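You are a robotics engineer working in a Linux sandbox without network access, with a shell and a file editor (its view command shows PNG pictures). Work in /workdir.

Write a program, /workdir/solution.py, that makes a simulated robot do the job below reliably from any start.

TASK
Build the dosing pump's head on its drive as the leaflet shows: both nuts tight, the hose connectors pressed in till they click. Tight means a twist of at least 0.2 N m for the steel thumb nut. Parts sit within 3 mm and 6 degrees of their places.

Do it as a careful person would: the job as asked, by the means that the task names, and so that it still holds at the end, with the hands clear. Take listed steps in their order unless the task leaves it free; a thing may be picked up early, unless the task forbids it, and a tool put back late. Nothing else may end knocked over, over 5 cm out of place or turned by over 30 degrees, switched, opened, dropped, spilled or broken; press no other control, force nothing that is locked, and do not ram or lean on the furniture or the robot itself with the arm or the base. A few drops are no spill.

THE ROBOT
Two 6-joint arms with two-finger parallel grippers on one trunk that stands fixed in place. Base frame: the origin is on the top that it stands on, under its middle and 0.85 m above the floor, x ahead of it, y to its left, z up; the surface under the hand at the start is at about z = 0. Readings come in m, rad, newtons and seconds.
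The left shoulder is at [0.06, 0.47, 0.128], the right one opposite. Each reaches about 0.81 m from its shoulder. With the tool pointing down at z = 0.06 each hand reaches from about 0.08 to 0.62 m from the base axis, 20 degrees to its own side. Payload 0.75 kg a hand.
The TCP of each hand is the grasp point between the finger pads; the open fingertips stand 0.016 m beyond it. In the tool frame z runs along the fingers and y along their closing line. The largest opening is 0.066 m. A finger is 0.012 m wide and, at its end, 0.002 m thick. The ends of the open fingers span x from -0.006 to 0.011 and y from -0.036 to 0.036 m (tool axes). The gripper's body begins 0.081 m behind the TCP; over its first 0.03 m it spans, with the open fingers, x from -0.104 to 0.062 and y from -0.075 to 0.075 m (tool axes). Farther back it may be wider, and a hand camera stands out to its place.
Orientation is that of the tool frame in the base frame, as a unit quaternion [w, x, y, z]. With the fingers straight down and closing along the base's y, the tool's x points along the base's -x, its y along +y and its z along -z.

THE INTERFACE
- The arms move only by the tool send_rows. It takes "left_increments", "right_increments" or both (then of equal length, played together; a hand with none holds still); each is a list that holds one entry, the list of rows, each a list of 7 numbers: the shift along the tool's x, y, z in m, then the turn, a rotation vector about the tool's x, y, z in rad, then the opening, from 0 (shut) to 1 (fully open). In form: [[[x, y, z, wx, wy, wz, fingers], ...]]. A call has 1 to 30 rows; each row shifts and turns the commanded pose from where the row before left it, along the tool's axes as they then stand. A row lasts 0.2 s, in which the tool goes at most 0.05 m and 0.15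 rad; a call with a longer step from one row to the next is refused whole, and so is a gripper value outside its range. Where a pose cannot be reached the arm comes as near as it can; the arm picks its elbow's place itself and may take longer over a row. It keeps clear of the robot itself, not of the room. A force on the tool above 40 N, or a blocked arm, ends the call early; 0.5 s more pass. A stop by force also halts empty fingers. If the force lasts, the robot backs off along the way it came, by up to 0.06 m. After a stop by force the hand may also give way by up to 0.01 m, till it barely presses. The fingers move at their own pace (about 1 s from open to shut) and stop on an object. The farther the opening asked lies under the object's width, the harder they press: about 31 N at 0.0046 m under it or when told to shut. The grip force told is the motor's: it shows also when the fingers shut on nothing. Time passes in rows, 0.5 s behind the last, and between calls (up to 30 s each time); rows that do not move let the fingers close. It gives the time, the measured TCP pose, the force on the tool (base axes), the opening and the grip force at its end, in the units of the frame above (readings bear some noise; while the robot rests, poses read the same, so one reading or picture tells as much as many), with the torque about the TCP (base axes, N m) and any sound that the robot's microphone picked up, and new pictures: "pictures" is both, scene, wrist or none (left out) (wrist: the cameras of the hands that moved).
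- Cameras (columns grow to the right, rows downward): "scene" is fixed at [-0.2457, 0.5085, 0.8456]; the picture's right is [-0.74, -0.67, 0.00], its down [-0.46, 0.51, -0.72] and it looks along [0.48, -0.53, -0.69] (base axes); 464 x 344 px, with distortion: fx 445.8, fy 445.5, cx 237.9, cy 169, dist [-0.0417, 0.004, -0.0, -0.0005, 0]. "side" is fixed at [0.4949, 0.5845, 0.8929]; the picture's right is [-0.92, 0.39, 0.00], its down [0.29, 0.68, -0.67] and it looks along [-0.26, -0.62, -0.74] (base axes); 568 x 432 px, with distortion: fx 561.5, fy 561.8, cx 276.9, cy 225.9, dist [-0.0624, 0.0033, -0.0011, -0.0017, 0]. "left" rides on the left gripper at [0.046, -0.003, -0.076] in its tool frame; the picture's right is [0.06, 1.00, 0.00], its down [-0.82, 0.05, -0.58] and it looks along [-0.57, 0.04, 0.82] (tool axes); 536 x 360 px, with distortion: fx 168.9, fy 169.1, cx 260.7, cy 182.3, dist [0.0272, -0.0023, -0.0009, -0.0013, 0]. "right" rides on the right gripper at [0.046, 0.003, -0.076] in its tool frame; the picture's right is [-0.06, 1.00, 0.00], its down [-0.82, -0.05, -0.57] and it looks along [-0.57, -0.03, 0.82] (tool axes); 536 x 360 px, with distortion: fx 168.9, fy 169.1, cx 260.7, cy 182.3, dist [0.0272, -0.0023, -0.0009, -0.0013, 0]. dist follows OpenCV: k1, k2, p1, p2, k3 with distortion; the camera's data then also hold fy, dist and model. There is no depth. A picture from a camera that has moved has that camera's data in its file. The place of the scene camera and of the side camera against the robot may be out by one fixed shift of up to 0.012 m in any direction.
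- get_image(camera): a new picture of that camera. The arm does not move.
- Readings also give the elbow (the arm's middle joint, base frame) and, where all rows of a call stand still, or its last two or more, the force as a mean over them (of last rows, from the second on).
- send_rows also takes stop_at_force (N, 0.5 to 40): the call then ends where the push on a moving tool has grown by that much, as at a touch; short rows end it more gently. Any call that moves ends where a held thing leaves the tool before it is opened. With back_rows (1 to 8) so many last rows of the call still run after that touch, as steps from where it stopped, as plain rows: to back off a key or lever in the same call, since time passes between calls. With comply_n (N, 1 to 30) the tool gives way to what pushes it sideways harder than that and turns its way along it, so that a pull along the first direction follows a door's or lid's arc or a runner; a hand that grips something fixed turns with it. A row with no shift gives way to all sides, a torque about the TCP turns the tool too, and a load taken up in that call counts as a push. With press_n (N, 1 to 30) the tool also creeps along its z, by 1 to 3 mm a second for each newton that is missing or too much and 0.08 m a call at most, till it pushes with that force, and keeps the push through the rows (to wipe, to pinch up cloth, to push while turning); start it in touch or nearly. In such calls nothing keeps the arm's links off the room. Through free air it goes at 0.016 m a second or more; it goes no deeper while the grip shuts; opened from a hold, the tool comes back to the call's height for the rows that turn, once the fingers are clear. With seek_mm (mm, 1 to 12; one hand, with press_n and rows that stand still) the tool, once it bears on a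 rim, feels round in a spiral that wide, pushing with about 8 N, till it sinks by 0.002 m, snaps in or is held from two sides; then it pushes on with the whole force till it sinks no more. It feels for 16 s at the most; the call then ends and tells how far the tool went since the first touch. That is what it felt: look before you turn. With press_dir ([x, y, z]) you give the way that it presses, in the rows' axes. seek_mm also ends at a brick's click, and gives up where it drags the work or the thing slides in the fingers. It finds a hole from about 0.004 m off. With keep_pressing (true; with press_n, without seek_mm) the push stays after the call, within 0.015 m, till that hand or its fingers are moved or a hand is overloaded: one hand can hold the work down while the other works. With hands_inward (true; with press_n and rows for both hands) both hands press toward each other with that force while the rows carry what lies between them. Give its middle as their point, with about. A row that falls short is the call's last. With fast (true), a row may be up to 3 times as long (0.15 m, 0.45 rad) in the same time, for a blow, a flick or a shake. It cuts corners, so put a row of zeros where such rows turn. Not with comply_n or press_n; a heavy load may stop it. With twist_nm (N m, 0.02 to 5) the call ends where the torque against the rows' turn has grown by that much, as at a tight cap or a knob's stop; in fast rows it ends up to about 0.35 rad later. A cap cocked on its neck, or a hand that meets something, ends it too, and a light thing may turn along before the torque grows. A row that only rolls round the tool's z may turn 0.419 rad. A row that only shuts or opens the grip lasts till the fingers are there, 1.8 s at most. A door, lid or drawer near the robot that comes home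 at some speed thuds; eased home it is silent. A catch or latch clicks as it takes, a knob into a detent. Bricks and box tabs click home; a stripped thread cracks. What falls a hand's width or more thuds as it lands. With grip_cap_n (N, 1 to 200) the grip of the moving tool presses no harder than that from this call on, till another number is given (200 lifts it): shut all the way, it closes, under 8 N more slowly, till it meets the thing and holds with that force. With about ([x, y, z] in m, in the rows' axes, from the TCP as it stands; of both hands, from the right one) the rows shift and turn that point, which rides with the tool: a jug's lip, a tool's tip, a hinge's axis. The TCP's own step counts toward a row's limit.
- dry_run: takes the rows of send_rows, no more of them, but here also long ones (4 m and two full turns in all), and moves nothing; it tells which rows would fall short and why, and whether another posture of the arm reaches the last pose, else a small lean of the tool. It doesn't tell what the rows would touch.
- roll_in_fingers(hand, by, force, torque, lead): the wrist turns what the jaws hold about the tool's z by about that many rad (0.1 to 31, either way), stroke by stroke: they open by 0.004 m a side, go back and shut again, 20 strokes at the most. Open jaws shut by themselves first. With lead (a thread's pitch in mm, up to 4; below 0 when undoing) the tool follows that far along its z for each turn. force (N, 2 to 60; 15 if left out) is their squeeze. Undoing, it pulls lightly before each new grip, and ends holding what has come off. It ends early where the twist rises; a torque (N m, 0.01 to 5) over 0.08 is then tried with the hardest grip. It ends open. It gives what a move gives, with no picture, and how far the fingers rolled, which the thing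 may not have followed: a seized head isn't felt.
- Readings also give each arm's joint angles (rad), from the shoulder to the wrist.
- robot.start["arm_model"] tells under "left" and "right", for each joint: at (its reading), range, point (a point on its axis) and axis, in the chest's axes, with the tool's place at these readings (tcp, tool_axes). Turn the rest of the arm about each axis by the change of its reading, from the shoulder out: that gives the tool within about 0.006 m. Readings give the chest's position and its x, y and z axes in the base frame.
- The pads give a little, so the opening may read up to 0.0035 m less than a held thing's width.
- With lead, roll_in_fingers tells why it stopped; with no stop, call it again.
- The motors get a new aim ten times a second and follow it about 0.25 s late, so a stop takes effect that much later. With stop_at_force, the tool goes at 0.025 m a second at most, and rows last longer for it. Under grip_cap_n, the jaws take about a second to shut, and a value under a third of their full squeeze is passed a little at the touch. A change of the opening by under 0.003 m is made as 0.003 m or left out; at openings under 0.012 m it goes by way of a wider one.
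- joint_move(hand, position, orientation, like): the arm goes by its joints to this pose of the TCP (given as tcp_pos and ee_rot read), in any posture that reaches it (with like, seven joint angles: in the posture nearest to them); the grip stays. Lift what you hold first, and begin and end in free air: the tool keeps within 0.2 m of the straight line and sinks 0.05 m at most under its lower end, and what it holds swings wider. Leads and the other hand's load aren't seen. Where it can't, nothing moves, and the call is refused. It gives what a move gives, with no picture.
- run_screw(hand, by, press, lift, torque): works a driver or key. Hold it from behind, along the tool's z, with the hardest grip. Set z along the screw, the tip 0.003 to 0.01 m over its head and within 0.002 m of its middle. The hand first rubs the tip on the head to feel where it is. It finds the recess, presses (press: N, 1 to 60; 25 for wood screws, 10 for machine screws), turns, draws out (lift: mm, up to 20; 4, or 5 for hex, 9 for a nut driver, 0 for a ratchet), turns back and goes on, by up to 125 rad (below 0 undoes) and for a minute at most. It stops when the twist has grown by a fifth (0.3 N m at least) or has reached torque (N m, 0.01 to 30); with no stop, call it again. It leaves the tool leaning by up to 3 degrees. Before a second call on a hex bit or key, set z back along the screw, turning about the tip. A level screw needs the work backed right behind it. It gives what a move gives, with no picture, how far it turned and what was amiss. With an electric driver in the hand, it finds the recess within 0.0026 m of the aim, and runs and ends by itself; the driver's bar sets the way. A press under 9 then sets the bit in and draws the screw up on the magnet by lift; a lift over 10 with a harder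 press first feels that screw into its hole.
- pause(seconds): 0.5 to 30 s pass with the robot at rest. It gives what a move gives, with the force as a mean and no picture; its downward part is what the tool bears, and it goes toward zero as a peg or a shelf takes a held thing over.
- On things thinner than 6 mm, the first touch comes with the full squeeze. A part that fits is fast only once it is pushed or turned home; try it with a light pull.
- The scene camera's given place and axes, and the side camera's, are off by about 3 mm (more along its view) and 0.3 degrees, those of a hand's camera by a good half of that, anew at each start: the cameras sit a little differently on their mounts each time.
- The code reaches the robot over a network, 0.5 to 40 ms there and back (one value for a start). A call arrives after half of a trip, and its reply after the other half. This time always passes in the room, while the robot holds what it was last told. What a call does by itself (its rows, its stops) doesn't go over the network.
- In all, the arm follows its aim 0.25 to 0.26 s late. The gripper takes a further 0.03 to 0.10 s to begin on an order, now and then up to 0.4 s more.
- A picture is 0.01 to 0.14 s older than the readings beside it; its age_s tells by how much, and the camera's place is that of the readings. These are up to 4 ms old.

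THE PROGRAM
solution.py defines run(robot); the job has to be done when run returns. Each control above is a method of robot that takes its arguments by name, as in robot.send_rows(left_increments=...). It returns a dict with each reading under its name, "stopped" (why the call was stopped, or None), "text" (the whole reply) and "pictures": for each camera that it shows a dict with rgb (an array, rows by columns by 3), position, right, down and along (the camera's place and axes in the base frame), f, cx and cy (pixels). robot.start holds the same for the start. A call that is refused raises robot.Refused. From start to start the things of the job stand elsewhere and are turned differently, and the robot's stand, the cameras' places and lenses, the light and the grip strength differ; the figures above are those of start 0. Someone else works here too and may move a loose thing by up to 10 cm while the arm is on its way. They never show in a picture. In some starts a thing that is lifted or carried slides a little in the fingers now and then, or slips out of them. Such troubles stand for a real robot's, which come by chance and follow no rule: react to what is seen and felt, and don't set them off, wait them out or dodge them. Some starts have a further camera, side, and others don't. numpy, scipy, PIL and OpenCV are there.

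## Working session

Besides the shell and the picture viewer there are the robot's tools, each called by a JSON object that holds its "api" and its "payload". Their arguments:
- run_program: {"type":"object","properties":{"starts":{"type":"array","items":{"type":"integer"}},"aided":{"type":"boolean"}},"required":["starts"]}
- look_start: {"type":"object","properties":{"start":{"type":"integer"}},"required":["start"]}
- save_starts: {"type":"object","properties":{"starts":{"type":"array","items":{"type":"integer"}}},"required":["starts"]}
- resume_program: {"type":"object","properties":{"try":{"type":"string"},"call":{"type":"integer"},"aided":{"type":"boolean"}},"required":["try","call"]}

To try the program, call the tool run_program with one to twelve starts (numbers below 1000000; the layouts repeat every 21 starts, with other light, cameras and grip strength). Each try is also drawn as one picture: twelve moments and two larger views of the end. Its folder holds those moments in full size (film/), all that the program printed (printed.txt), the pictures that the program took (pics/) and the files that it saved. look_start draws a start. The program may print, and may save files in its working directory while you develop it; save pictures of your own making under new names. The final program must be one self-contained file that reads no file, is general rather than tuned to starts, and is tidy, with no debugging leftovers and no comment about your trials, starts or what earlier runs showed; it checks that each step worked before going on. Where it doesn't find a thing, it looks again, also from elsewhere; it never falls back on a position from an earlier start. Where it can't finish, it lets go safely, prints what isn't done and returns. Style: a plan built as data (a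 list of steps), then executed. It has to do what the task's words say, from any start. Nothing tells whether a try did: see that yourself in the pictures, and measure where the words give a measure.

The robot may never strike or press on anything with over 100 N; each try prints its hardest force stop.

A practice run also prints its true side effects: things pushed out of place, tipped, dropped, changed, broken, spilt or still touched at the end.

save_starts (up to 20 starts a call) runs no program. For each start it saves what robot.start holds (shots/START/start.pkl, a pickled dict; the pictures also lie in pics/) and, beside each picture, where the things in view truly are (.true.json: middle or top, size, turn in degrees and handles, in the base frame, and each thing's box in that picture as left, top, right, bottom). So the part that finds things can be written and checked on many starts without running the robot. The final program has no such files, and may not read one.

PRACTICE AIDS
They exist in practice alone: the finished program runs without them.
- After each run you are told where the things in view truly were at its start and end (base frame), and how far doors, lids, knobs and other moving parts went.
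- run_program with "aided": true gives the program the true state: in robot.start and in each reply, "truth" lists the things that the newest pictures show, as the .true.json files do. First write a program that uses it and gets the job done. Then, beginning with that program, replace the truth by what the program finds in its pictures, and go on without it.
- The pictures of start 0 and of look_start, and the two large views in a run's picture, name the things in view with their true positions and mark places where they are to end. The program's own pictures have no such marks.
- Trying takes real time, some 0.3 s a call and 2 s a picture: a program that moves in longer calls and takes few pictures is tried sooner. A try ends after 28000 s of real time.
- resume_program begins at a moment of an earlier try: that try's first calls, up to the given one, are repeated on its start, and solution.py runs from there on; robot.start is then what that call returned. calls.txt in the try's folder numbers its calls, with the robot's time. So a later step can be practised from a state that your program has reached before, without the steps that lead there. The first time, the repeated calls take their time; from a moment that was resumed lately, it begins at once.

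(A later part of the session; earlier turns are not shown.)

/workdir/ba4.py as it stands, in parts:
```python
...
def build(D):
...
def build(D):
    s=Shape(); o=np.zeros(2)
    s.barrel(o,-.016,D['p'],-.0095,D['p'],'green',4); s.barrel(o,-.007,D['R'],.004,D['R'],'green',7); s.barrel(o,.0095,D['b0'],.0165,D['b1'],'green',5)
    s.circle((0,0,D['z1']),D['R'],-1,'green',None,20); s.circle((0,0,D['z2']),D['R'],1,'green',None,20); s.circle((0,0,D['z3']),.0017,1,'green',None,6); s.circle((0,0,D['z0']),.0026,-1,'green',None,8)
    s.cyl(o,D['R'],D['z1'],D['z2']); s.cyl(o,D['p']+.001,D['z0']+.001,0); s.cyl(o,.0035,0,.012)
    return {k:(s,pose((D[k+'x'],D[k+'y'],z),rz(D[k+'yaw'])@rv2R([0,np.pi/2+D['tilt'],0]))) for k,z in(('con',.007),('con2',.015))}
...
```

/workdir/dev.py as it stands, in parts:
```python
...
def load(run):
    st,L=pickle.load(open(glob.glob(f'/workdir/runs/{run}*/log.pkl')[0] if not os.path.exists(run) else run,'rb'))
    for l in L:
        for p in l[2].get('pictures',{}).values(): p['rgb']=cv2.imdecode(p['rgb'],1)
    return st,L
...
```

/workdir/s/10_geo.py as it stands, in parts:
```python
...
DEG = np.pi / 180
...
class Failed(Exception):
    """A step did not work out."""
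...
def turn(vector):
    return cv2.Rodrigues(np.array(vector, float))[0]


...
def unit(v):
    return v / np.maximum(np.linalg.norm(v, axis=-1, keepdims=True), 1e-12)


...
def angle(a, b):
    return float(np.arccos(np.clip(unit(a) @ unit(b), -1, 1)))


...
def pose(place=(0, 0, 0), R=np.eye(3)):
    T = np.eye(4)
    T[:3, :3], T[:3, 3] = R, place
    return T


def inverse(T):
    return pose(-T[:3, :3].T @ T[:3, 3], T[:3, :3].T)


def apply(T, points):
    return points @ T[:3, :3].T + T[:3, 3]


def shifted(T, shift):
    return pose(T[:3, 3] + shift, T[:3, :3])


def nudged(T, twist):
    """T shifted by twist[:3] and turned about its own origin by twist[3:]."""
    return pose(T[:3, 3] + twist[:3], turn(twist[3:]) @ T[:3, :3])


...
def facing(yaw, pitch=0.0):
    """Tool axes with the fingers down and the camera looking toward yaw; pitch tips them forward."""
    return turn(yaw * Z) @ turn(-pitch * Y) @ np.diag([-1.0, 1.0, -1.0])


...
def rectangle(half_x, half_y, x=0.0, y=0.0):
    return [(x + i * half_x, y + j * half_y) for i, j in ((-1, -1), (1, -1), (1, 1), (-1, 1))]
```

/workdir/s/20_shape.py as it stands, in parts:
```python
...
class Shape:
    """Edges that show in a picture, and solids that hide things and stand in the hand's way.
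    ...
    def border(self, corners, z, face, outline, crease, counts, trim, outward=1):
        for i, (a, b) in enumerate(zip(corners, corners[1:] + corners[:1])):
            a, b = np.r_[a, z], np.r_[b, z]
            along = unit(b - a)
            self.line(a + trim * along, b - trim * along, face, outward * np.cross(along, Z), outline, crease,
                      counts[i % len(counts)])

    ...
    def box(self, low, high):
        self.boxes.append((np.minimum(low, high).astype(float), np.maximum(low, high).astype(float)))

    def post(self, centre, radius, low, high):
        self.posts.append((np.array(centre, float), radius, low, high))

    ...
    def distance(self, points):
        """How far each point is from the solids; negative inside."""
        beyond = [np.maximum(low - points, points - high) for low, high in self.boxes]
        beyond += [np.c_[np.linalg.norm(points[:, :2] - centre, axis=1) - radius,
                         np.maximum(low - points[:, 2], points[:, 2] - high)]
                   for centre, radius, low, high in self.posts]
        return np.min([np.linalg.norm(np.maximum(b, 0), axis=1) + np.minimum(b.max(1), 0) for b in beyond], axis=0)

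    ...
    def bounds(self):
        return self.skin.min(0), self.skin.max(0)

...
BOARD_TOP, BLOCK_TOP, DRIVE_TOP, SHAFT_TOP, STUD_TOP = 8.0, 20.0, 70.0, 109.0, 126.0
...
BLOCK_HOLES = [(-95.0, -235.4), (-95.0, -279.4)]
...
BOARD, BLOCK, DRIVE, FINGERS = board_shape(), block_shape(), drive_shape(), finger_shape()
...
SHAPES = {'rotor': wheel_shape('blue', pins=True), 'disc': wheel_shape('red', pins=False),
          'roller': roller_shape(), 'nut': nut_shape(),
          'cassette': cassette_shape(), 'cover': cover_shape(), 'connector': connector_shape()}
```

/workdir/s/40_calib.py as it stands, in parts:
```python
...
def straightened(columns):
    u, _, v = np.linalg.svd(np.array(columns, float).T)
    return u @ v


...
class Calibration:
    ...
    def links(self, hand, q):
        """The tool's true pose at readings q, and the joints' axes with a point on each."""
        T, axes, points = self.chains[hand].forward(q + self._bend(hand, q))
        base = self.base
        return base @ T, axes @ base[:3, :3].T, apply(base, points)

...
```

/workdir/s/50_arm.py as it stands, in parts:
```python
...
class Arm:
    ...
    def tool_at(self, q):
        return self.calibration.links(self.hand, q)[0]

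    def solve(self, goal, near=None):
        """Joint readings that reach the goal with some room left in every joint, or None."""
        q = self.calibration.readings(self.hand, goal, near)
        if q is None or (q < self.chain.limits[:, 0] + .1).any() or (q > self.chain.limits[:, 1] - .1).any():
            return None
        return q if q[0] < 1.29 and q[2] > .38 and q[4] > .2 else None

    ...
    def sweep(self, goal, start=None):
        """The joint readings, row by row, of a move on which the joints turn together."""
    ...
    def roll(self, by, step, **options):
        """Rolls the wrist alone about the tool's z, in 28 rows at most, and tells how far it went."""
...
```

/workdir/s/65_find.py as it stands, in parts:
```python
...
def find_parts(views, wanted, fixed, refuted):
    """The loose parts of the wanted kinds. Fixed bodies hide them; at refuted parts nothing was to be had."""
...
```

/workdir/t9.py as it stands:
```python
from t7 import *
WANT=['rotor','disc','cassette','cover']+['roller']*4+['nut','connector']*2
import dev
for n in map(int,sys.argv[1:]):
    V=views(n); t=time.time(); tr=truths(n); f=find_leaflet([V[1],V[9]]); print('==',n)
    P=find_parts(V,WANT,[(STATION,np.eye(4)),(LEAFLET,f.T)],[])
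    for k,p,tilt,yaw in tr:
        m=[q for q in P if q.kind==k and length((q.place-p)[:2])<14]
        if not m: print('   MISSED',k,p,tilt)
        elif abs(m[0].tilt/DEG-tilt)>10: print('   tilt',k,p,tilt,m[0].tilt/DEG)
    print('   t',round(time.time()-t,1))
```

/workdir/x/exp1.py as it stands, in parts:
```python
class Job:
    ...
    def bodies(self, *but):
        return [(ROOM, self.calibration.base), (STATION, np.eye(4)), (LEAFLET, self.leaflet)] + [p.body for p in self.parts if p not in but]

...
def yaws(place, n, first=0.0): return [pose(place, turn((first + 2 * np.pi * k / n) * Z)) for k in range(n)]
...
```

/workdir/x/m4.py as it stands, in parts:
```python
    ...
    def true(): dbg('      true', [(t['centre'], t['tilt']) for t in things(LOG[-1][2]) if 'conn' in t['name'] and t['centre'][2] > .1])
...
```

```bash
cd /workdir
cat > s/60_plan.py <<'E'


# ---------------------------------------------------------------------------------- planning

FINGER_END, PAD_MIDDLE, PAD_HALF_WIDTH = 18.0, 1.0, 6.0     # in the tool frame
APPROACH = 32.0                 # the straight stretch before a grip
HOVER = 24.0                    # the straight stretch before a carried part meets its seat
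STEEPEST = 52 * DEG             # the most that the tool leans
EASY, HANDLING = 7.0, 4.0       # costs: of a transfer that leaves nothing to wish, and of gripping once more
ANY_YAW = range(0, 360, 15)


@dataclass(eq=False)
class Part:
    kind: str
    T: np.ndarray

    @property
    def shape(self):
        return SHAPES[self.kind]

    @property
    def handle(self):
        return HANDLES[self.kind]

    @property
    def body(self):
        return self.shape, self.T

    @property
    def place(self):
        return self.T[:3, 3]

    @property
    def tilt(self):
        return angle(self.T[:3, 2], Z)


@dataclass(frozen=True)
class Handle:
    """Where a kind of part is held."""
    centre: tuple       # in the part's frame
    width: float
    dip: float          # how far the fingers' ends may reach below the centre
    play: float         # room beside each finger as it comes down
    yaws: tuple         # of the tool about the part's axis, in degrees
    tilts: tuple        # of the tool about its closing line, either way, in degrees


ROUND = ('roller', 'nut', 'connector')
ROUND_TILTS = (0, 15, 30, 42, 45, 48, 60, 75, 90, 105, 120, 135)
HANDLES = {'rotor': Handle((0, 0, 0), 56, 3, 5, ANY_YAW, (0, 12, 24)),
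           'disc': Handle((0, 0, 0), 56, 3, 5, ANY_YAW, (0, 12, 24)),
           'roller': Handle((0, 0, 0), 16, 5, 4.5, ANY_YAW, ROUND_TILTS),
           'nut': Handle((0, 0, 2), 25.4, 7, 4.5, ANY_YAW, ROUND_TILTS),
           'cassette': Handle((44, 0, 49), 12, 7, 6, (90, 270), (0, 12, 22, 28, 35)),
           'cover': Handle((0, 0, 19), 18.2, 8, 6, ANY_YAW, (0, 12, 22, 30)),
           'connector': Handle((0, 0, 0), 13.8, 5, 4.5, ANY_YAW, ROUND_TILTS)}


@dataclass(eq=False)
class Seat:
    """A place to which a part can be taken."""
    T: np.ndarray
    yaws: tuple = (0,)      # turns about the upright that are as good, in degrees
    depth: float = 0.0      # how far above the seat the part begins to engage
    drop: float = 0.0       # how far above the seat it is let go, to slide down by itself
    tilt: float = 180.0     # the most that the grip may be tilted from the part's axis, in degrees

    def turned(self, yaw):
        return nudged(self.T, np.r_[0, 0, 0, yaw * DEG * Z])


@dataclass
class Transfer:
    """A way to carry a part to a seat in one grip."""
    arm: Arm
    part: Part
    grip: np.ndarray        # the tool's pose in the part's frame
    seat: Seat
    yaw: float
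    cost: float


@cache
def hand_points(opening):
    """Points on the hand in the tool frame, and the room that each of them needs."""
    def block(low, high, step):
        grid = np.array(list(product(*(np.linspace(a, b, int((b - a) / step) + 2) for a, b in zip(low, high)))))
        return grid[(np.isclose(grid, low) | np.isclose(grid, high)).any(1)]

    finger = []
    for back in (0, 4, 8, 13, 18, 24, 31, 39, 47, 55, 63, 74, 86):
        share = min(back / 63, 1)
        finger.append(block((-5 - 23 * share, opening / 2 + 8 * share, FINGER_END - back),
                            (7 + 25 * share, opening / 2 + 3 + 29 * share, FINGER_END - back), 4 + 6 * share))
    finger = np.unique(np.vstack(finger), axis=0)
    points = np.vstack([finger, finger * [1, -1, 1],
                        block((-25, -75, -106), (25, 75, -81), 14),         # rail
                        block((25, -14, -100), (62, 14, -66), 12),          # camera
                        block((-104, -22, -145), (-25, 22, -98), 16),       # bracket
                        block((-35, -32, -215), (35, 32, -106), 24)])       # motors
    return points, np.interp(FINGER_END - points[:, 2], (0, 20, 100), (.8, 2, 5))


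def room_shape():
    """The furniture round the work, in the base frame."""
    s = Shape()
    s.box((228, -1000, 0), (590, -535, 170))                # instrument
    s.box((130, 335, 0), (620, 600, 115))                   # glassware
    s.box((440, 335, 0), (620, 600, 185))
    s.post((0, 0), 52, 0, 600)                              # pole
    for y in (-470, 470):                                   # the arms' feet
        s.post((60, y), 110, 0, 20)
        s.post((60, y), 68, 0, 180)
    return s


def table_shape():
    s = Shape()
    s.box((-1200, -1200, -100), (1200, 1200, 0))
    return s


def leaflet_shape():
    """The leaning sheet: x runs along its foot, y up the sheet and z out of its face."""
    s = Shape()
    s.border(rectangle(210, 148.5, y=148.5), 0, Z, None, 'bright', [30, 20], trim=6, outward=1e-3)
    s.box((-214, -4, -100), (214, 300, 0))
    return s


ROOM, TABLE, LEAFLET = room_shape(), table_shape(), leaflet_shape()


def gaps(points, needed, bodies, far=20.0):
    """For each body, the least room that the points have beyond what they need."""
    least = np.full(len(bodies), far)
    for i, (shape, T) in enumerate(bodies):
        local, reach = apply(inverse(T), points), (far + needed)[:, None]
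        near = ((local > shape.bounds[0] - reach) & (local < shape.bounds[1] + reach)).all(1)
        if near.any():
            least[i] = min(far, (shape.distance(local[near]) - needed[near]).min())
    return least


def clearances(arm, q, opening, bodies, load=np.zeros((0, 3))):
    """The room to spare between each body and the arm at readings q, with its load's points."""
    tool, _, joints = arm.calibration.links(arm.hand, q)
    points, needed = hand_points(round(opening))
    points = np.vstack([apply(tool, np.vstack([points, load])), np.linspace(joints[2], joints[4], 8)])
    return gaps(points, np.r_[needed, np.zeros(len(load)), np.full(8, 45)], bodies)


def posture_cost(q):
    """Grows as the arm nears a stretched elbow, a straight wrist or the end of the wrist's roll."""
    return 8 * max(.7 - q[2], 0) + 4 * max(.6 - q[4], 0) + 3 * max(abs(q[5]) - 2.3, 0) + .2 * abs(q[5]) + .3 * abs(q[3])


def levelled(T):
    """The pose of a round part, turned about its own axis so that its y is level."""
    z = T[:3, 2]
    y = unit(np.cross(Z, z)) if abs(z[2]) < .9999 else Y
    return pose(T[:3, 3], straightened([np.cross(y, z), y, z]))


def grips(part):
    """Poses of the tool in the part's frame, each with its tilt in degrees; the least tilted come first."""
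    handle, lying = part.handle, .4 < part.tilt < np.pi - .4
    T = levelled(part.T) if lying and part.kind in ROUND else part.T
    for tilt, yaw in product(sorted({*handle.tilts, *np.negative(handle.tilts)}, key=abs), handle.yaws):
        axes = T[:3, :3] @ facing(yaw * DEG, tilt * DEG)
        lean = angle(axes[:, 2], -Z)
        if lean < STEEPEST and abs(axes[2, 1]) < (.1 if lying else .35):
            slant = abs(tilt) * DEG * (abs(tilt) * DEG < STEEPEST)
            slant = max(slant, lean) if lying or part.tilt > 2 else slant
            beyond = (handle.dip - PAD_HALF_WIDTH * np.sin(slant)) / np.cos(slant)
            R = part.T[:3, :3].T @ axes
            yield pose(handle.centre - R @ [PAD_MIDDLE, 0, FINGER_END - beyond], R), abs(tilt)


def stops(kind, lying):
    """Seats on the board at which a part can be set down to be gripped anew."""
    if kind == 'connector' and not lying:
        return [Seat(pose((*hole, BLOCK_TOP + 8)), ANY_YAW, depth=10) for hole in BLOCK_HOLES]
    spots = [(x, y) for y in (-135, 135, -190, 190, -245, 245) for x in (-10, -70, 50)]
    rest = next(rest for rest in RESTS[kind] if rest.tilt == 90 * lying)
    if lying or kind == 'cassette':
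        return [Seat(pose((*spot, BOARD_TOP + rest.height), rest.axes(yaw)))
                for spot in spots for yaw in range(0, 360, 45)]
    return [Seat(pose((*spot, BOARD_TOP + rest.height)), range(0, 360, 30)) for spot in spots]


class Planner:
    """Finds grips and routes for one part among the other bodies."""

    def __init__(self, arms, bodies):
        self.arms, self.bodies, self.known = arms, bodies, {}
        self.floors = np.array([shape in (TABLE, BOARD, BLOCK) for shape, _ in bodies])

    def stance(self, arm, tool, away, opening):
        """The cost of taking up the tool pose from a place that is shifted by away; infinite if it can't be."""
        key = (arm.hand, opening, *np.round(tool[:3, 3], 1), *np.round(np.r_[tool[:3, :3].ravel(), away], 2))
        if key not in self.known:
            self.known[key] = np.inf
            q = arm.solve(tool)
            outer = None if q is None else arm.solve(shifted(tool, away), q)
            if outer is not None and (inner := clearances(arm, q, opening, self.bodies)).min() >= 0:
                way = min(clearances(arm, p, opening, self.bodies).min() for p in ((q + outer) / 2, outer))
                room = min((inner + 6 * self.floors).min(), way)
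                if room >= 0:
                    self.known[key] = max(posture_cost(q), posture_cost(outer)) + 12 / (2 + room)
        return self.known[key]

    def transfer(self, part, seat, best=None):
        """The cheapest way to take the part to the seat in one grip, if there is one that beats best."""
        handle = part.handle
        for (grip, tilt), arm in product(grips(part), self.arms):
            cost, bound = min(tilt, 45) / 15, best.cost - 1 if best else np.inf
            puts = {yaw: shifted(seat.turned(yaw), seat.drop * Z) @ grip for yaw in seat.yaws}
            if tilt > seat.tilt or cost + 1 >= bound or angle(puts[seat.yaws[0]][:3, 2], -Z) > STEEPEST:
                continue
            pick = part.T @ grip
            cost += self.stance(arm, pick, -APPROACH * pick[:3, 2], handle.width + 2 * handle.play)
            for yaw, put in puts.items():
                turning = .2 * angle(pick[:3, 0], put[:3, 0])
                if cost + turning < bound:
                    away = (seat.depth - seat.drop + HOVER) * Z
                    total = cost + turning + self.stance(arm, put, away, handle.width + 6)
                    if total < (best.cost if best else np.inf):
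                        best = Transfer(arm, part, grip, seat, yaw, total)
        return best

    def direct(self, part, seat):
        """A route of one transfer, or None. A roller that lies may be stood on either end."""
        best = self.transfer(part, seat)
        if part.kind == 'roller' and part.tilt > .4:
            best = self.transfer(Part(part.kind, part.T @ pose(R=turn(np.pi * Y))), seat, best)
        return best and [best]

    def is_free(self, kind, seat):
        points = apply(seat.T, np.vstack([SHAPES[kind].skin, HANDLES[kind].centre]))
        room = gaps(points, np.zeros(len(points)), self.bodies)
        return room[~self.floors].min() > 12 and room.min() > -1 - seat.depth

    def by_way_of(self, part, stops, onward):
        """Up to three routes that lead to one of the stops, and from there on as onward plans them."""
        legs = ((self.direct(part, stop), stop) for stop in stops if self.is_free(part.kind, stop))
        routes = (first + rest for first, stop in legs if first and (rest := onward(Part(part.kind, stop.T))))
        return list(islice(routes, 3))

    def route(self, part, seat):
        """The cheapest transfers that take the part to the seat: at once, or stood up, or first laid anew."""
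        def cheapest(routes):
            return min(filter(None, routes), key=route_cost, default=None)

        def stood(part):
            return cheapest(self.by_way_of(part, stops(part.kind, False), lambda part: self.direct(part, seat)))

        best = self.direct(part, seat)
        if route_cost(best) > EASY + HANDLING:
            best = cheapest([best, stood(part)])
        if part.kind in ROUND and route_cost(best) > 2.5 * (EASY + HANDLING):
            best = cheapest([best, *self.by_way_of(part, stops(part.kind, True), stood)])
        return best


def route_cost(route):
    return sum(transfer.cost + HANDLING for transfer in route) if route else np.inf


def plan_travel(arm, goal, opening, bodies, load):
    """A path to the goal's posture that goes as high as it must to keep clear."""
    def raised(q, height):
        while arm.tool_at(q)[2, 3] < height and q[1] > -1.2:
            q = q - [0, .04, 0, 0, -.03 * (q[4] < 1.9), 0]
        return q

    def room(postures):
        return min(clearances(arm, q, opening, bodies, load).min() for q in postures)

    start, options = arm.q, []
    wanted = min(16, room([start, goal]) - 2)
    for height in (0, 90, 130, 170, 210, 250, 300):
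        up, over = raised(start, height), raised(goal, height)
        path = [q for a, b in ((start, up), (up, over), (over, goal)) if a is not b for q in arm.sweep(b, a)]
        options.append((room(a + share * (b - a) for a, b in zip([start] + path, path) for share in (.5, 1)), path))
        if options[-1][0] >= wanted:
            return path
    spare, path = max(options, key=lambda option: option[0])
    if spare < min(wanted, 2):
        raise Failed('there is no clear way for the hand')
    return path
E
python3 - <<'E'
import json,glob
f=sorted(glob.glob('/workdir/shots/3/pics/*.true.json')); print(f)
d=json.load(open(f[0])); d=d['things'] if isinstance(d,dict) else d
for t in d[:16]: print({k:v for k,v in t.items() if k not in('box','handles')})
E
head -c 700 v/layouts.txt
```

```text
['/workdir/shots/3/pics/000_left.true.json', '/workdir/shots/3/pics/000_right.true.json', '/workdir/shots/3/pics/000_scene.true.json', '/workdir/shots/3/pics/000_side.true.json']
{'name': 'pump drive', 'centre': [0.325, -0.09, 0.067], 'size': [0.15, 0.14, 0.118], 'yaw': -90.0, 'tilt': 0, 'foot_top_z': [0.008, 0.126]}
{'name': 'pump rotor', 'centre': [0.442, -0.171, 0.024], 'size': [0.056, 0.056, 0.034], 'yaw': -1.0, 'tilt': 15, 'foot_top_z': [0.0, 0.048]}
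{'name': 'pump roller', 'centre': [0.464, -0.303, 0.009], 'size': [0.016, 0.016, 0.017], 'yaw': -64.0, 'tilt': 0, 'foot_top_z': [0.0, 0.017]}
{'name': 'pump roller', 'centre': [0.365, 0.011, 0.017], 'size': [0.016, 0.016, 0.017], 'yaw': -68.0, 'tilt': 0, 'foot_top_z': [0.008, 0.025]}
{'name': 'pump roller', 'centre': [0.467, -0.261, 0.009], 'size': [0.016, 0.016, 0.017], 'yaw': 99.0, 'tilt': 0, 'foot_top_z': [0.0, 0.017]}
{'name': 'pump roller', 'centre': [0.317, -0.205, 0.017], 'size': [0.016, 0.016, 0.017], 'yaw': 108.0, 'tilt': 0, 'foot_top_z': [0.008, 0.025]}
{'name': 'rotor disc', 'centre': [0.377, -0.356, 0.013], 'size': [0.056, 0.056, 0.009], 'yaw': 76.0, 'tilt': 0, 'foot_top_z': [0.008, 0.017]}
{'name': 'tube cassette', 'centre': [0.4, 0.13, 0.038], 'size': [0.124, 0.116, 0.059], 'yaw': -91.0, 'tilt': 0, 'foot_top_z': [0.008, 0.067]}
{'name': 'pump cover', 'centre': [0.17, 0.094, 0.02], 'size': [0.124, 0.068, 0.026], 'yaw': 34.0, 'tilt': 6, 'foot_top_z': [0.0, 0.039]}
{'name': 'steel thumb nut', 'centre': [0.161, -0.12, 0.008], 'size': [0.026, 0.026, 0.016], 'yaw': 160.0, 'tilt': 0, 'foot_top_z': [0.0, 0.016]}
{'name': 'hose connector', 'centre': [0.269, 0.017, 0.015], 'size': [0.014, 0.014, 0.036], 'yaw': 113.0, 'tilt': 91, 'foot_top_z': [0.007, 0.023]}
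{'name': 'steel thumb nut', 'centre': [0.305, -0.423, 0.013], 'size': [0.026, 0.026, 0.016], 'yaw': -173.0, 'tilt': 90, 'foot_top_z': [-0.003, 0.029]}
{'name': 'hose connector', 'centre': [0.231, -0.227, 0.015], 'size': [0.014, 0.014, 0.036], 'yaw': -30.0, 'tilt': 91, 'foot_top_z': [0.007, 0.023]}
{'name': 'water bottle cap', 'centre': [0.52, 0.49, 0.164], 'size': [0.036, 0.036, 0.016], 'yaw': -85.0, 'tilt': 0, 'foot_top_z': [0.156, 0.172]}
{'name': 'small beaker', 'centre': [0.39, 0.495, 0.034], 'size': [0.054, 0.051, 0.068], 'yaw': -120.0, 'tilt': 0, 'foot_top_z': [0.0, 0.068]}
{'name': 'lab beaker', 'centre': [0.38, 0.39, 0.048], 'size': [0.075, 0.071, 0.095], 'yaw': -70.0, 'tilt': 0, 'foot_top_z': [0.0, 0.095]}
--- 0
   hose connector [0.265, -0.463, 0.007] [0.014, 0.014, 0.036] 175.0 91 [0.0, 0.014] 
   hose connector [0.274, -0.198, 0.015] [0.014, 0.014, 0.036] -74.0 91 [0.007, 0.023] 
   lab beaker [0.38, 0.39, 0.048] [0.075, 0.071, 0.095] -70.0 0 [0.0, 0.095] 
   pump cover [0.177, 0.149, 0.021] [0.124, 0.068, 0.026] 30.0 6 [0.0, 0.041] 
   pump drive [0.323, -0.087, 0.067] [0.15, 0.14, 0.118] -90.0 0 [0.008, 0.126] 
   pump roller [0.301, 0.029, 0.017] [0.016, 0.016, 0.017] -4.0 0 [0.008, 0.025] 
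   pump roller [0.385, 0.016, 0.017] [0.016, 0.016, 0.017] -99.0 0 [0.008, 0.025] 
   pump roller [0.487, -0.305, 0.009] [0.016, 0.016, 0.017] 10.0 0 [0.0, 0.017] 
   pump roller [0.488, -0.27, 0.009]
```

```bash
cd /workdir; cat x/m2.py; ls runs/017_start4; tail -45 runs/017_start4/printed.txt | cut -c1-260; ls runs/017_start4/*.py 2>/dev/null
```

```text
def main(robot):
    job = Job(robot); cal = job.calibration
    for h, pts in (('left', [(440, 130), (350, 110), (250, 110), (150, 130), (None, 0)]), ('right', [(440, -230), (350, -260), (250, -290), (150, -300), (240, -110), (420, -100), (None, 0)])):
        arm = job.arms[h]
        for x, y in pts:
            goal = pose((x, y, 200), facing(0)) if x else pose((380, 470 if h == 'left' else -400, 240), facing(0))
            q = arm.solve(goal)
            if q is None: print('no', x, y); continue
            arm.follow(arm.sweep(q), 66)
            if x: arm.picture()
    robot.get_image(camera='scene')
calls.txt
film
film.png
log.pkl
pics
printed.txt
solution.py
state_down.pkl
state_plug.pkl
state_turned.pkl
[38 333] tighten 0.4  q6 0.16 T [0.13, -0.07, 0.45] F [-0.1, -2.3, 0.2] grip 24.1 32.8 tool [ -0.88 -49.43 136.86] lag [-2.   0.   0.   2.   0.  61.7]
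[39 333]     nut 0.88 0.13 [  1.89 -49.12 127.01] [(0.123, 91.0)]
[40 334] step  q6 0.18 T [0.18, -0.03, 0.42] F [0.2, -0.5, -0.3] grip 24.5 33.0 tool [ -1.19 -49.19 136.83] lag [-2.   0.   0.   2.   0.  61.7]
[41 335] step  q6 0.2 T [-0.03, 0.09, 0.46] F [0.6, -1.2, 1.3] grip 24.5 32.9 tool [ -1.18 -49.2  136.83] lag [-2.   0.   0.   2.   0.  61.7]
[42 336] step  q6 0.21 T [0.01, -0.1, 0.39] F [-0.5, -1.4, -0.3] grip 24.5 32.8 tool [ -1.18 -49.2  136.83] lag [-2.   0.   0.   2.   0.  61.7]
[43 337] step  q6 0.24 T [-0.07, 0.03, 0.44] F [1.4, -0.6, 1.7] grip 24.5 32.7 tool [ -1.43 -49.51 136.83] lag [-2.   0.   0.   2.   0.  61.7]
[44 338] step  q6 0.25 T [0.08, -0.12, 0.42] F [0.8, -1.7, -0.7] grip 24.5 33.0 tool [ -1.43 -49.51 136.83] lag [-2.   0.   0.   2.   0.  61.7]
[44 338] end  q6 0.25 T [0.08, -0.12, 0.42] F [0.8, -1.7, -0.7] grip 24.5 33.0 tool [ -1.43 -49.51 136.83] lag [-2.   0.   0.   2.   0.  61.7]
[45 338]     nut 0.9 0.21 [  1.99 -49.11 127.49] [(0.123, 87.0)]
[45 338] == state turned call 269
[47 341] plan connector right cost 7.93 q [0.23 0.42 1.96 0.26 1.57 0.23] [ 1.21 -0.14  2.26 -0.82  0.59  1.33] 0.8
[49 345] ends [0.390008176050247, 0.3774600627587462]
[49 345] hover 0.91 fit 0.39 53 [-0.7  -1.76  0.03] [-0.03 -0.31 -2.37]
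[50 345] retruth 1 [ -57.21 -274.87   15.  ]
[50 345] plan connector right cost 7.93 q [0.23 0.42 1.96 0.27 1.56 0.23] [ 1.21 -0.14  2.26 -0.82  0.6   1.33] 0.8
[52 347] ends [0.38168093805413905, 0.35854564990882676]
[52 347] hover 0.91 fit 0.38 53 [ 0.14 -3.08 -0.02] [ 0.01  0.07 -2.21]
[53 347] retruth 1 [ -57.12 -274.9    15.  ]
[53 347] plan connector right cost 7.93 q [0.23 0.42 1.96 0.27 1.56 0.23] [ 1.21 -0.14  2.26 -0.82  0.6   1.33] 0.8
[55 349] ends [0.3758868179156259, 0.3533011599753813]
[55 349] hover 0.84 fit 0.38 53 [ 0.06 -3.15 -0.  ] [-0.   -0.   -1.76]
[56 349] retruth 1 [ -56.98 -274.8    15.  ]
[58 351] down 0.82 fit 0.07 55 err [-0.82  0.34  0.68] [0.49 0.03 0.14] vis-read [-0.11 -0.09  0.06]
[59 352] grip 0.0 24.4
[61 353] lifted st 0.99 fit 0.06 21 slip [-0.08 -0.02 -0.01] [ 0.02 -0.02 -0.05] vis-read [ 0.03  0.8  -0.06] at [ -55.84 -278.45   44.08] tilt 89.66
[63 358] over st 0.74 fit 0.03 21 slip [-0.05 -0.01 -0.  ] [ 0.01 -0.02 -0.03] vis-read [-0.4  -0.46 -1.22] at [-54.71 -45.51 130.23] tilt 0.25
[63 358]    err [ 2.71 -0.49  0.77] [ 0.23 -0.11  0.  ]
[65 360] over st 0.69 fit 0.12 21 slip [0.05 0.04 0.  ] [-0.06  0.    0.15] vis-read [-0.4  -0.57 -1.62] at [-51.03 -46.24 130.95] tilt 0.29
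[65 360]    err [-0.97  0.24  0.05] [ 0.12  0.26 -0.  ]
[67 360] over st 0.73 fit 0.03 21 slip [ 0.    0.03 -0.  ] [-0.05  0.    0.12] vis-read [-0.59 -0.47 -1.28] at [-53.02 -46.3  129.82] tilt 0.38
[67 360]    err [1.02 0.3  1.18] [ 0.1  -0.37  0.  ]
[69 362] over st 0.73 fit 0.2 21 slip [0.06 0.07 0.  ] [-0.08  0.13  0.21] vis-read [-0.63 -0.36 -1.18] at [-51.96 -43.71 132.41] tilt 0.74
[69 362]    err [-0.04 -2.29 -1.41] [-0.73 -0.16 -0.  ]
[70 363] lowered F [0.0, 0.7, 4.2] lag [ 2.05  0.72 -1.98 -3.71 -7.69 -8.22]
[71 363] low st 0.7 fit 0.01 11 slip [-0.05 -0.   -0.01] [-0.  0.  0.] vis-read [-0.37 -0.64 -1.77] at [-52.06 -46.83 121.37] tilt 0.27
[71 363]    left [ 0.06  0.83 -0.37] [-0.23 -0.13  0.55]
[71 363] == state plug call 295
[72 365] press 8  [-1.5, -1.7, 9.0]
[73 365] pressed st 0.69 fit 0.0 0 slip [-0.  0.  0.] [0. 0. 0.] vis-read [-0.36 -0.56 -1.6 ] at [-51.87 -44.37 114.88] tilt 0.8
[74 367] press 16  [-3.5, -3.1, 20.1]
[75 367] pressed st 0.68 fit 0.0 0 slip [-0.  0.  0.] [0. 0. 0.] vis-read [-0.39 -0.65 -1.98] at [-48.47 -41.96 111.98] tilt 1.93
[76 370] press 25  [-9.0, -16.2, 33.3]
[77 370] pressed st 0.7 fit 0.0 0 slip [ 0.  0. -0.] [0. 0. 0.] vis-read [-0.24 -0.38 -1.18] at [-47.42 -41.42 111.3 ] tilt 3.19
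[80 377] released 0.14 [-47.53 -41.43 109.58] tilt 3.17 yaw 30.3
real 409 in calls 406 pictures 24 22
runs/017_start4/solution.py
```

```bash
cd /workdir; sed -n '/^def main/,$p' runs/017_start4/solution.py | head -40; head -40 runs/017_start4/printed.txt | cut -c1-200
```

```text
def main(robot):
    job = Job.__new__(Job); job.robot = robot; OFFSET[0] = 224
    load_state(job, '/workdir/runs/015_start4/state_nut.pkl')
    arm, nut = job.arms['right'], job.held; job.held = None
    def tell(tag, look=True):
        r = arm.reply; dbg(tag, extra(r), 'q6', arm.q[5], 'T', r['right_wrist_torque'], 'F', r['right_force'], 'grip', arm.opening, arm.reading('grasp_force'), 'tool', arm.tool[:3, 3], 'lag', arm.lag * 1e3)
        if look:
            view = job.look(arm); fit = job.track(nut, view, spread([.5, .5, 2], [.005] * 3), (4, 2.5, 1.5)); nut.T = pose(fit.T[:3, 3])
            dbg('    nut', view.score, fit.score, nut.place, [(t['centre'][2], t['yaw']) for t in things(LOG[-1][2]) if 'nut' in t['name'] and t['centre'][2] > .1])
    def regrip():
        arm.asked_opening = 34; arm.roll(-2.85, .41, [[0] * 6])
        T = arm.tool; arm.go(pose((0, -49, 137.5), swing(T[:3, 2], -Z) @ T[:3, :3]))
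        arm.set_fingers(0); assert abs(arm.opening - 25) < 3
    turned = 0
    for k in range(14):
        if arm.q[5] > 2.5: regrip()
        step = .4 if turned < 28 else .1; q6 = arm.q[5]
        free = arm.roll(min(2.85, q6 + 29 * step), step, twist_nm=.25); turned += arm.q[5] - q6; tell('stroke %.1f' % turned, turned > 28)
        if not free: break
    save_state(job, 'down')
    arm.send([[0] * 6] * 3); tell('rest', False)
    for t in (.25, .4):
        if arm.q[5] > 2.2: regrip()
        arm.roll(arm.q[5] + .58, .02, twist_nm=t); tell('tighten %s' % t)
    for k in range(5):
        arm.send([[0, 0, 0, 0, 0, .02]] + [[0] * 6] * 2); tell('step', False)
    tell('end')
    nut.T = pose((0, -49, 122.7))
    save_state(job, 'turned'); nut.mounted = True
    arm.set_fingers(36); arm.lag = np.zeros(6); arm.go(shifted(arm.tool, 40 * Z), 15)
    con = min((p for p in job.parts if p.kind == 'connector'), key=lambda p: p.place[1])
    arm, seat = job.mount(con, yaws((-52, -46, 117), 24), 10, ['right'], enter=6, release=False); save_state(job, 'plug')
    for n in (8, 16, 25):
        arm.send([[0] * 6] * 8, press_n=n, press_dir=list(map(float, -arm.tool[2, :3]))); dbg('press', n, extra(arm.reply), arm.reading('force')); job.see_load(arm, 'pressed')
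    job.release(arm)
[1 243] stroke 2.0  q6 2.85 T [0.19, -0.2, 0.01] F [-2.4, -3.5, 2.1] grip 25.2 32.4 tool [  1.03 -48.84 141.65] lag [ 1.34 -8.01  1.24 -3.78 -2.77  5.7 ]
[5 253] stroke 7.6  q6 2.84 T [-0.21, 0.23, 0.04] F [4.2, 4.7, -1.2] grip 24.8 33.3 tool [ -0.49 -49.53 135.68] lag [  4.69 -28.31  -1.81  -4.33  -5.34  13.7 ]
[9 262] stroke 13.3  q6 2.85 T [-0.17, 0.21, 0.06] F [-0.4, -0.9, 2.8] grip 24.5 32.8 tool [  0.1  -49.28 137.64] lag [ -2.42  -6.45 -11.4   -0.66  -0.74   6.7 ]
[13 271] stroke 19.0  q6 2.84 T [-0.08, 0.14, 0.06] F [1.8, 2.8, -1.6] grip 24.1 33.1 tool [ -0.56 -49.5  137.84] lag [  3.78 -27.12  -2.8   -3.81  -6.95   8.7 ]
[17 280] stroke 24.7  q6 2.85 T [0.22, 0.11, 0.0] F [-6.5, -7.1, 0.6] grip 24.1 33.5 tool [ -0.24 -48.47 137.65] lag [ -2.72  -5.65 -12.71  -1.41  -0.84   3.7 ]
[21 290] stroke 30.4  q6 2.85 T [-0.08, 0.28, 0.01] F [2.6, 1.9, -0.5] grip 24.5 32.9 tool [ -1.07 -49.08 136.96] lag [  2.08 -27.72  -3.79  -2.81  -2.16   6.7 ]
[22 290]     nut 0.81 0.24 [  1.72 -49.07 128.88] [(0.124, -152.0)]
[26 302] stroke 33.3  q6 0.04 T [0.3, 0.08, 0.04] F [-9.4, -11.9, -0.1] grip 24.5 32.9 tool [ -1.18 -50.94 137.66] lag [ -3.63  -6.27 -12.68   1.29 -14.84   2.7 ]
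[27 302]     nut 0.87 0.15 [  1.74 -49.1  129.15] [(0.124, 40.0)]
[28 308] stroke 36.1  q6 2.85 T [-0.07, 0.37, 0.0] F [-0.1, -0.1, 1.0] grip 24.5 33.2 tool [  0.   -48.11 136.76] lag [ -5.63 -10.27  -9.68   1.29  -2.84   3.7 ]
[29 308]     nut 0.83 0.31 [  1.83 -48.98 127.83] [(0.123, -122.0)]
[33 320] stroke 38.6 stopped in row 27 (right hand): the torque grew by the amount asked; the commanded pose is now the measured one q6 -0.37 T [0.18, 0.0, -0.18] F [-2.0, -0.9, -0.4] grip 24.8 32.6 t
[34 320]     nut 0.85 0.11 [  1.89 -49.01 127.64] [(0.123, 96.0)]
[34 320] == state down call 258
[35 322] rest  q6 -0.38 T [0.17, -0.04, -0.1] F [-1.9, -0.8, 0.0] grip 24.8 32.8 tool [ -0.65 -49.77 136.31] lag [0. 0. 0. 0. 0. 0.]
[36 323] tighten 0.25 stopped in row 5 (right hand): the torque grew by the amount asked; the commanded pose is now the measured one q6 -0.36 T [0.13, 0.02, -0.12] F [-1.7, -2.1, 0.2] grip 24.8 33.2 t
[37 323]     nut 0.86 0.14 [  1.94 -49.06 127.4 ] [(0.123, 96.0)]
[38 333] tighten 0.4  q6 0.16 T [0.13, -0.07, 0.45] F [-0.1, -2.3, 0.2] grip 24.1 32.8 tool [ -0.88 -49.43 136.86] lag [-2.   0.   0.   2.   0.  61.7]
[39 333]     nut 0.88 0.13 [  1.89 -49.12 127.01] [(0.123, 91.0)]
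[40 334] step  q6 0.18 T [0.18, -0.03, 0.42] F [0.2, -0.5, -0.3] grip 24.5 33.0 tool [ -1.19 -49.19 136.83] lag [-2.   0.   0.   2.   0.  61.7]
[41 335] step  q6 0.2 T [-0.03, 0.09, 0.46] F [0.6, -1.2, 1.3] grip 24.5 32.9 tool [ -1.18 -49.2  136.83] lag [-2.   0.   0.   2.   0.  61.7]
[42 336] step  q6 0.21 T [0.01, -0.1, 0.39] F [-0.5, -1.4, -0.3] grip 24.5 32.8 tool [ -1.18 -49.2  136.83] lag [-2.   0.   0.   2.   0.  61.7]
[43 337] step  q6 0.24 T [-0.07, 0.03, 0.44] F [1.4, -0.6, 1.7] grip 24.5 32.7 tool [ -1.43 -49.51 136.83] lag [-2.   0.   0.   2.   0.  61.7]
[44 338] step  q6 0.25 T [0.08, -0.12, 0.42] F [0.8, -1.7, -0.7] grip 24.5 33.0 tool [ -1.43 -49.51 136.83] lag [-2.   0.   0.   2.   0.  61.7]
[44 338] end  q6 0.25 T [0.08, -0.12, 0.42] F [0.8, -1.7, -0.7] grip 24.5 33.0 tool [ -1.43 -49.51 136.83] lag [-2.   0.   0.   2.   0.  61.7]
[45 338]     nut 0.9 0.21 [  1.99 -49.11 127.49] [(0.123, 87.0)]
[45 338] == state turned call 269
[47 341] plan connector right cost 7.93 q [0.23 0.42 1.96 0.26 1.57 0.23] [ 1.21 -0.14  2.26 -0.82  0.59  1.33] 0.8
[49 345] ends [0.390008176050247, 0.3774600627587462]
[49 345] hover 0.91 fit 0.39 53 [-0.7  -1.76  0.03] [-0.03 -0.31 -2.37]
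[50 345] retruth 1 [ -57.21 -274.87   15.  ]
[50 345] plan connector right cost 7.93 q [0.23 0.42 1.96 0.27 1.56 0.23] [ 1.21 -0.14  2.26 -0.82  0.6   1.33] 0.8
[52 347] ends [0.38168093805413905, 0.35854564990882676]
[52 347] hover 0.91 fit 0.38 53 [ 0.14 -3.08 -0.02] [ 0.01  0.07 -2.21]
[53 347] retruth 1 [ -57.12 -274.9    15.  ]
[53 347] plan connector right cost 7.93 q [0.23 0.42 1.96 0.27 1.56 0.23] [ 1.21 -0.14  2.26 -0.82  0.6   1.33] 0.8
[55 349] ends [0.3758868179156259, 0.3533011599753813]
[55 349] hover 0.84 fit 0.38 53 [ 0.06 -3.15 -0.  ] [-0.   -0.   -1.76]
[56 349] retruth 1 [ -56.98 -274.8    15.  ]
[58 351] down 0.82 fit 0.07 55 err [-0.82  0.34  0.68] [0.49 0.03 0.14] vis-read [-0.11 -0.09  0.06]
```

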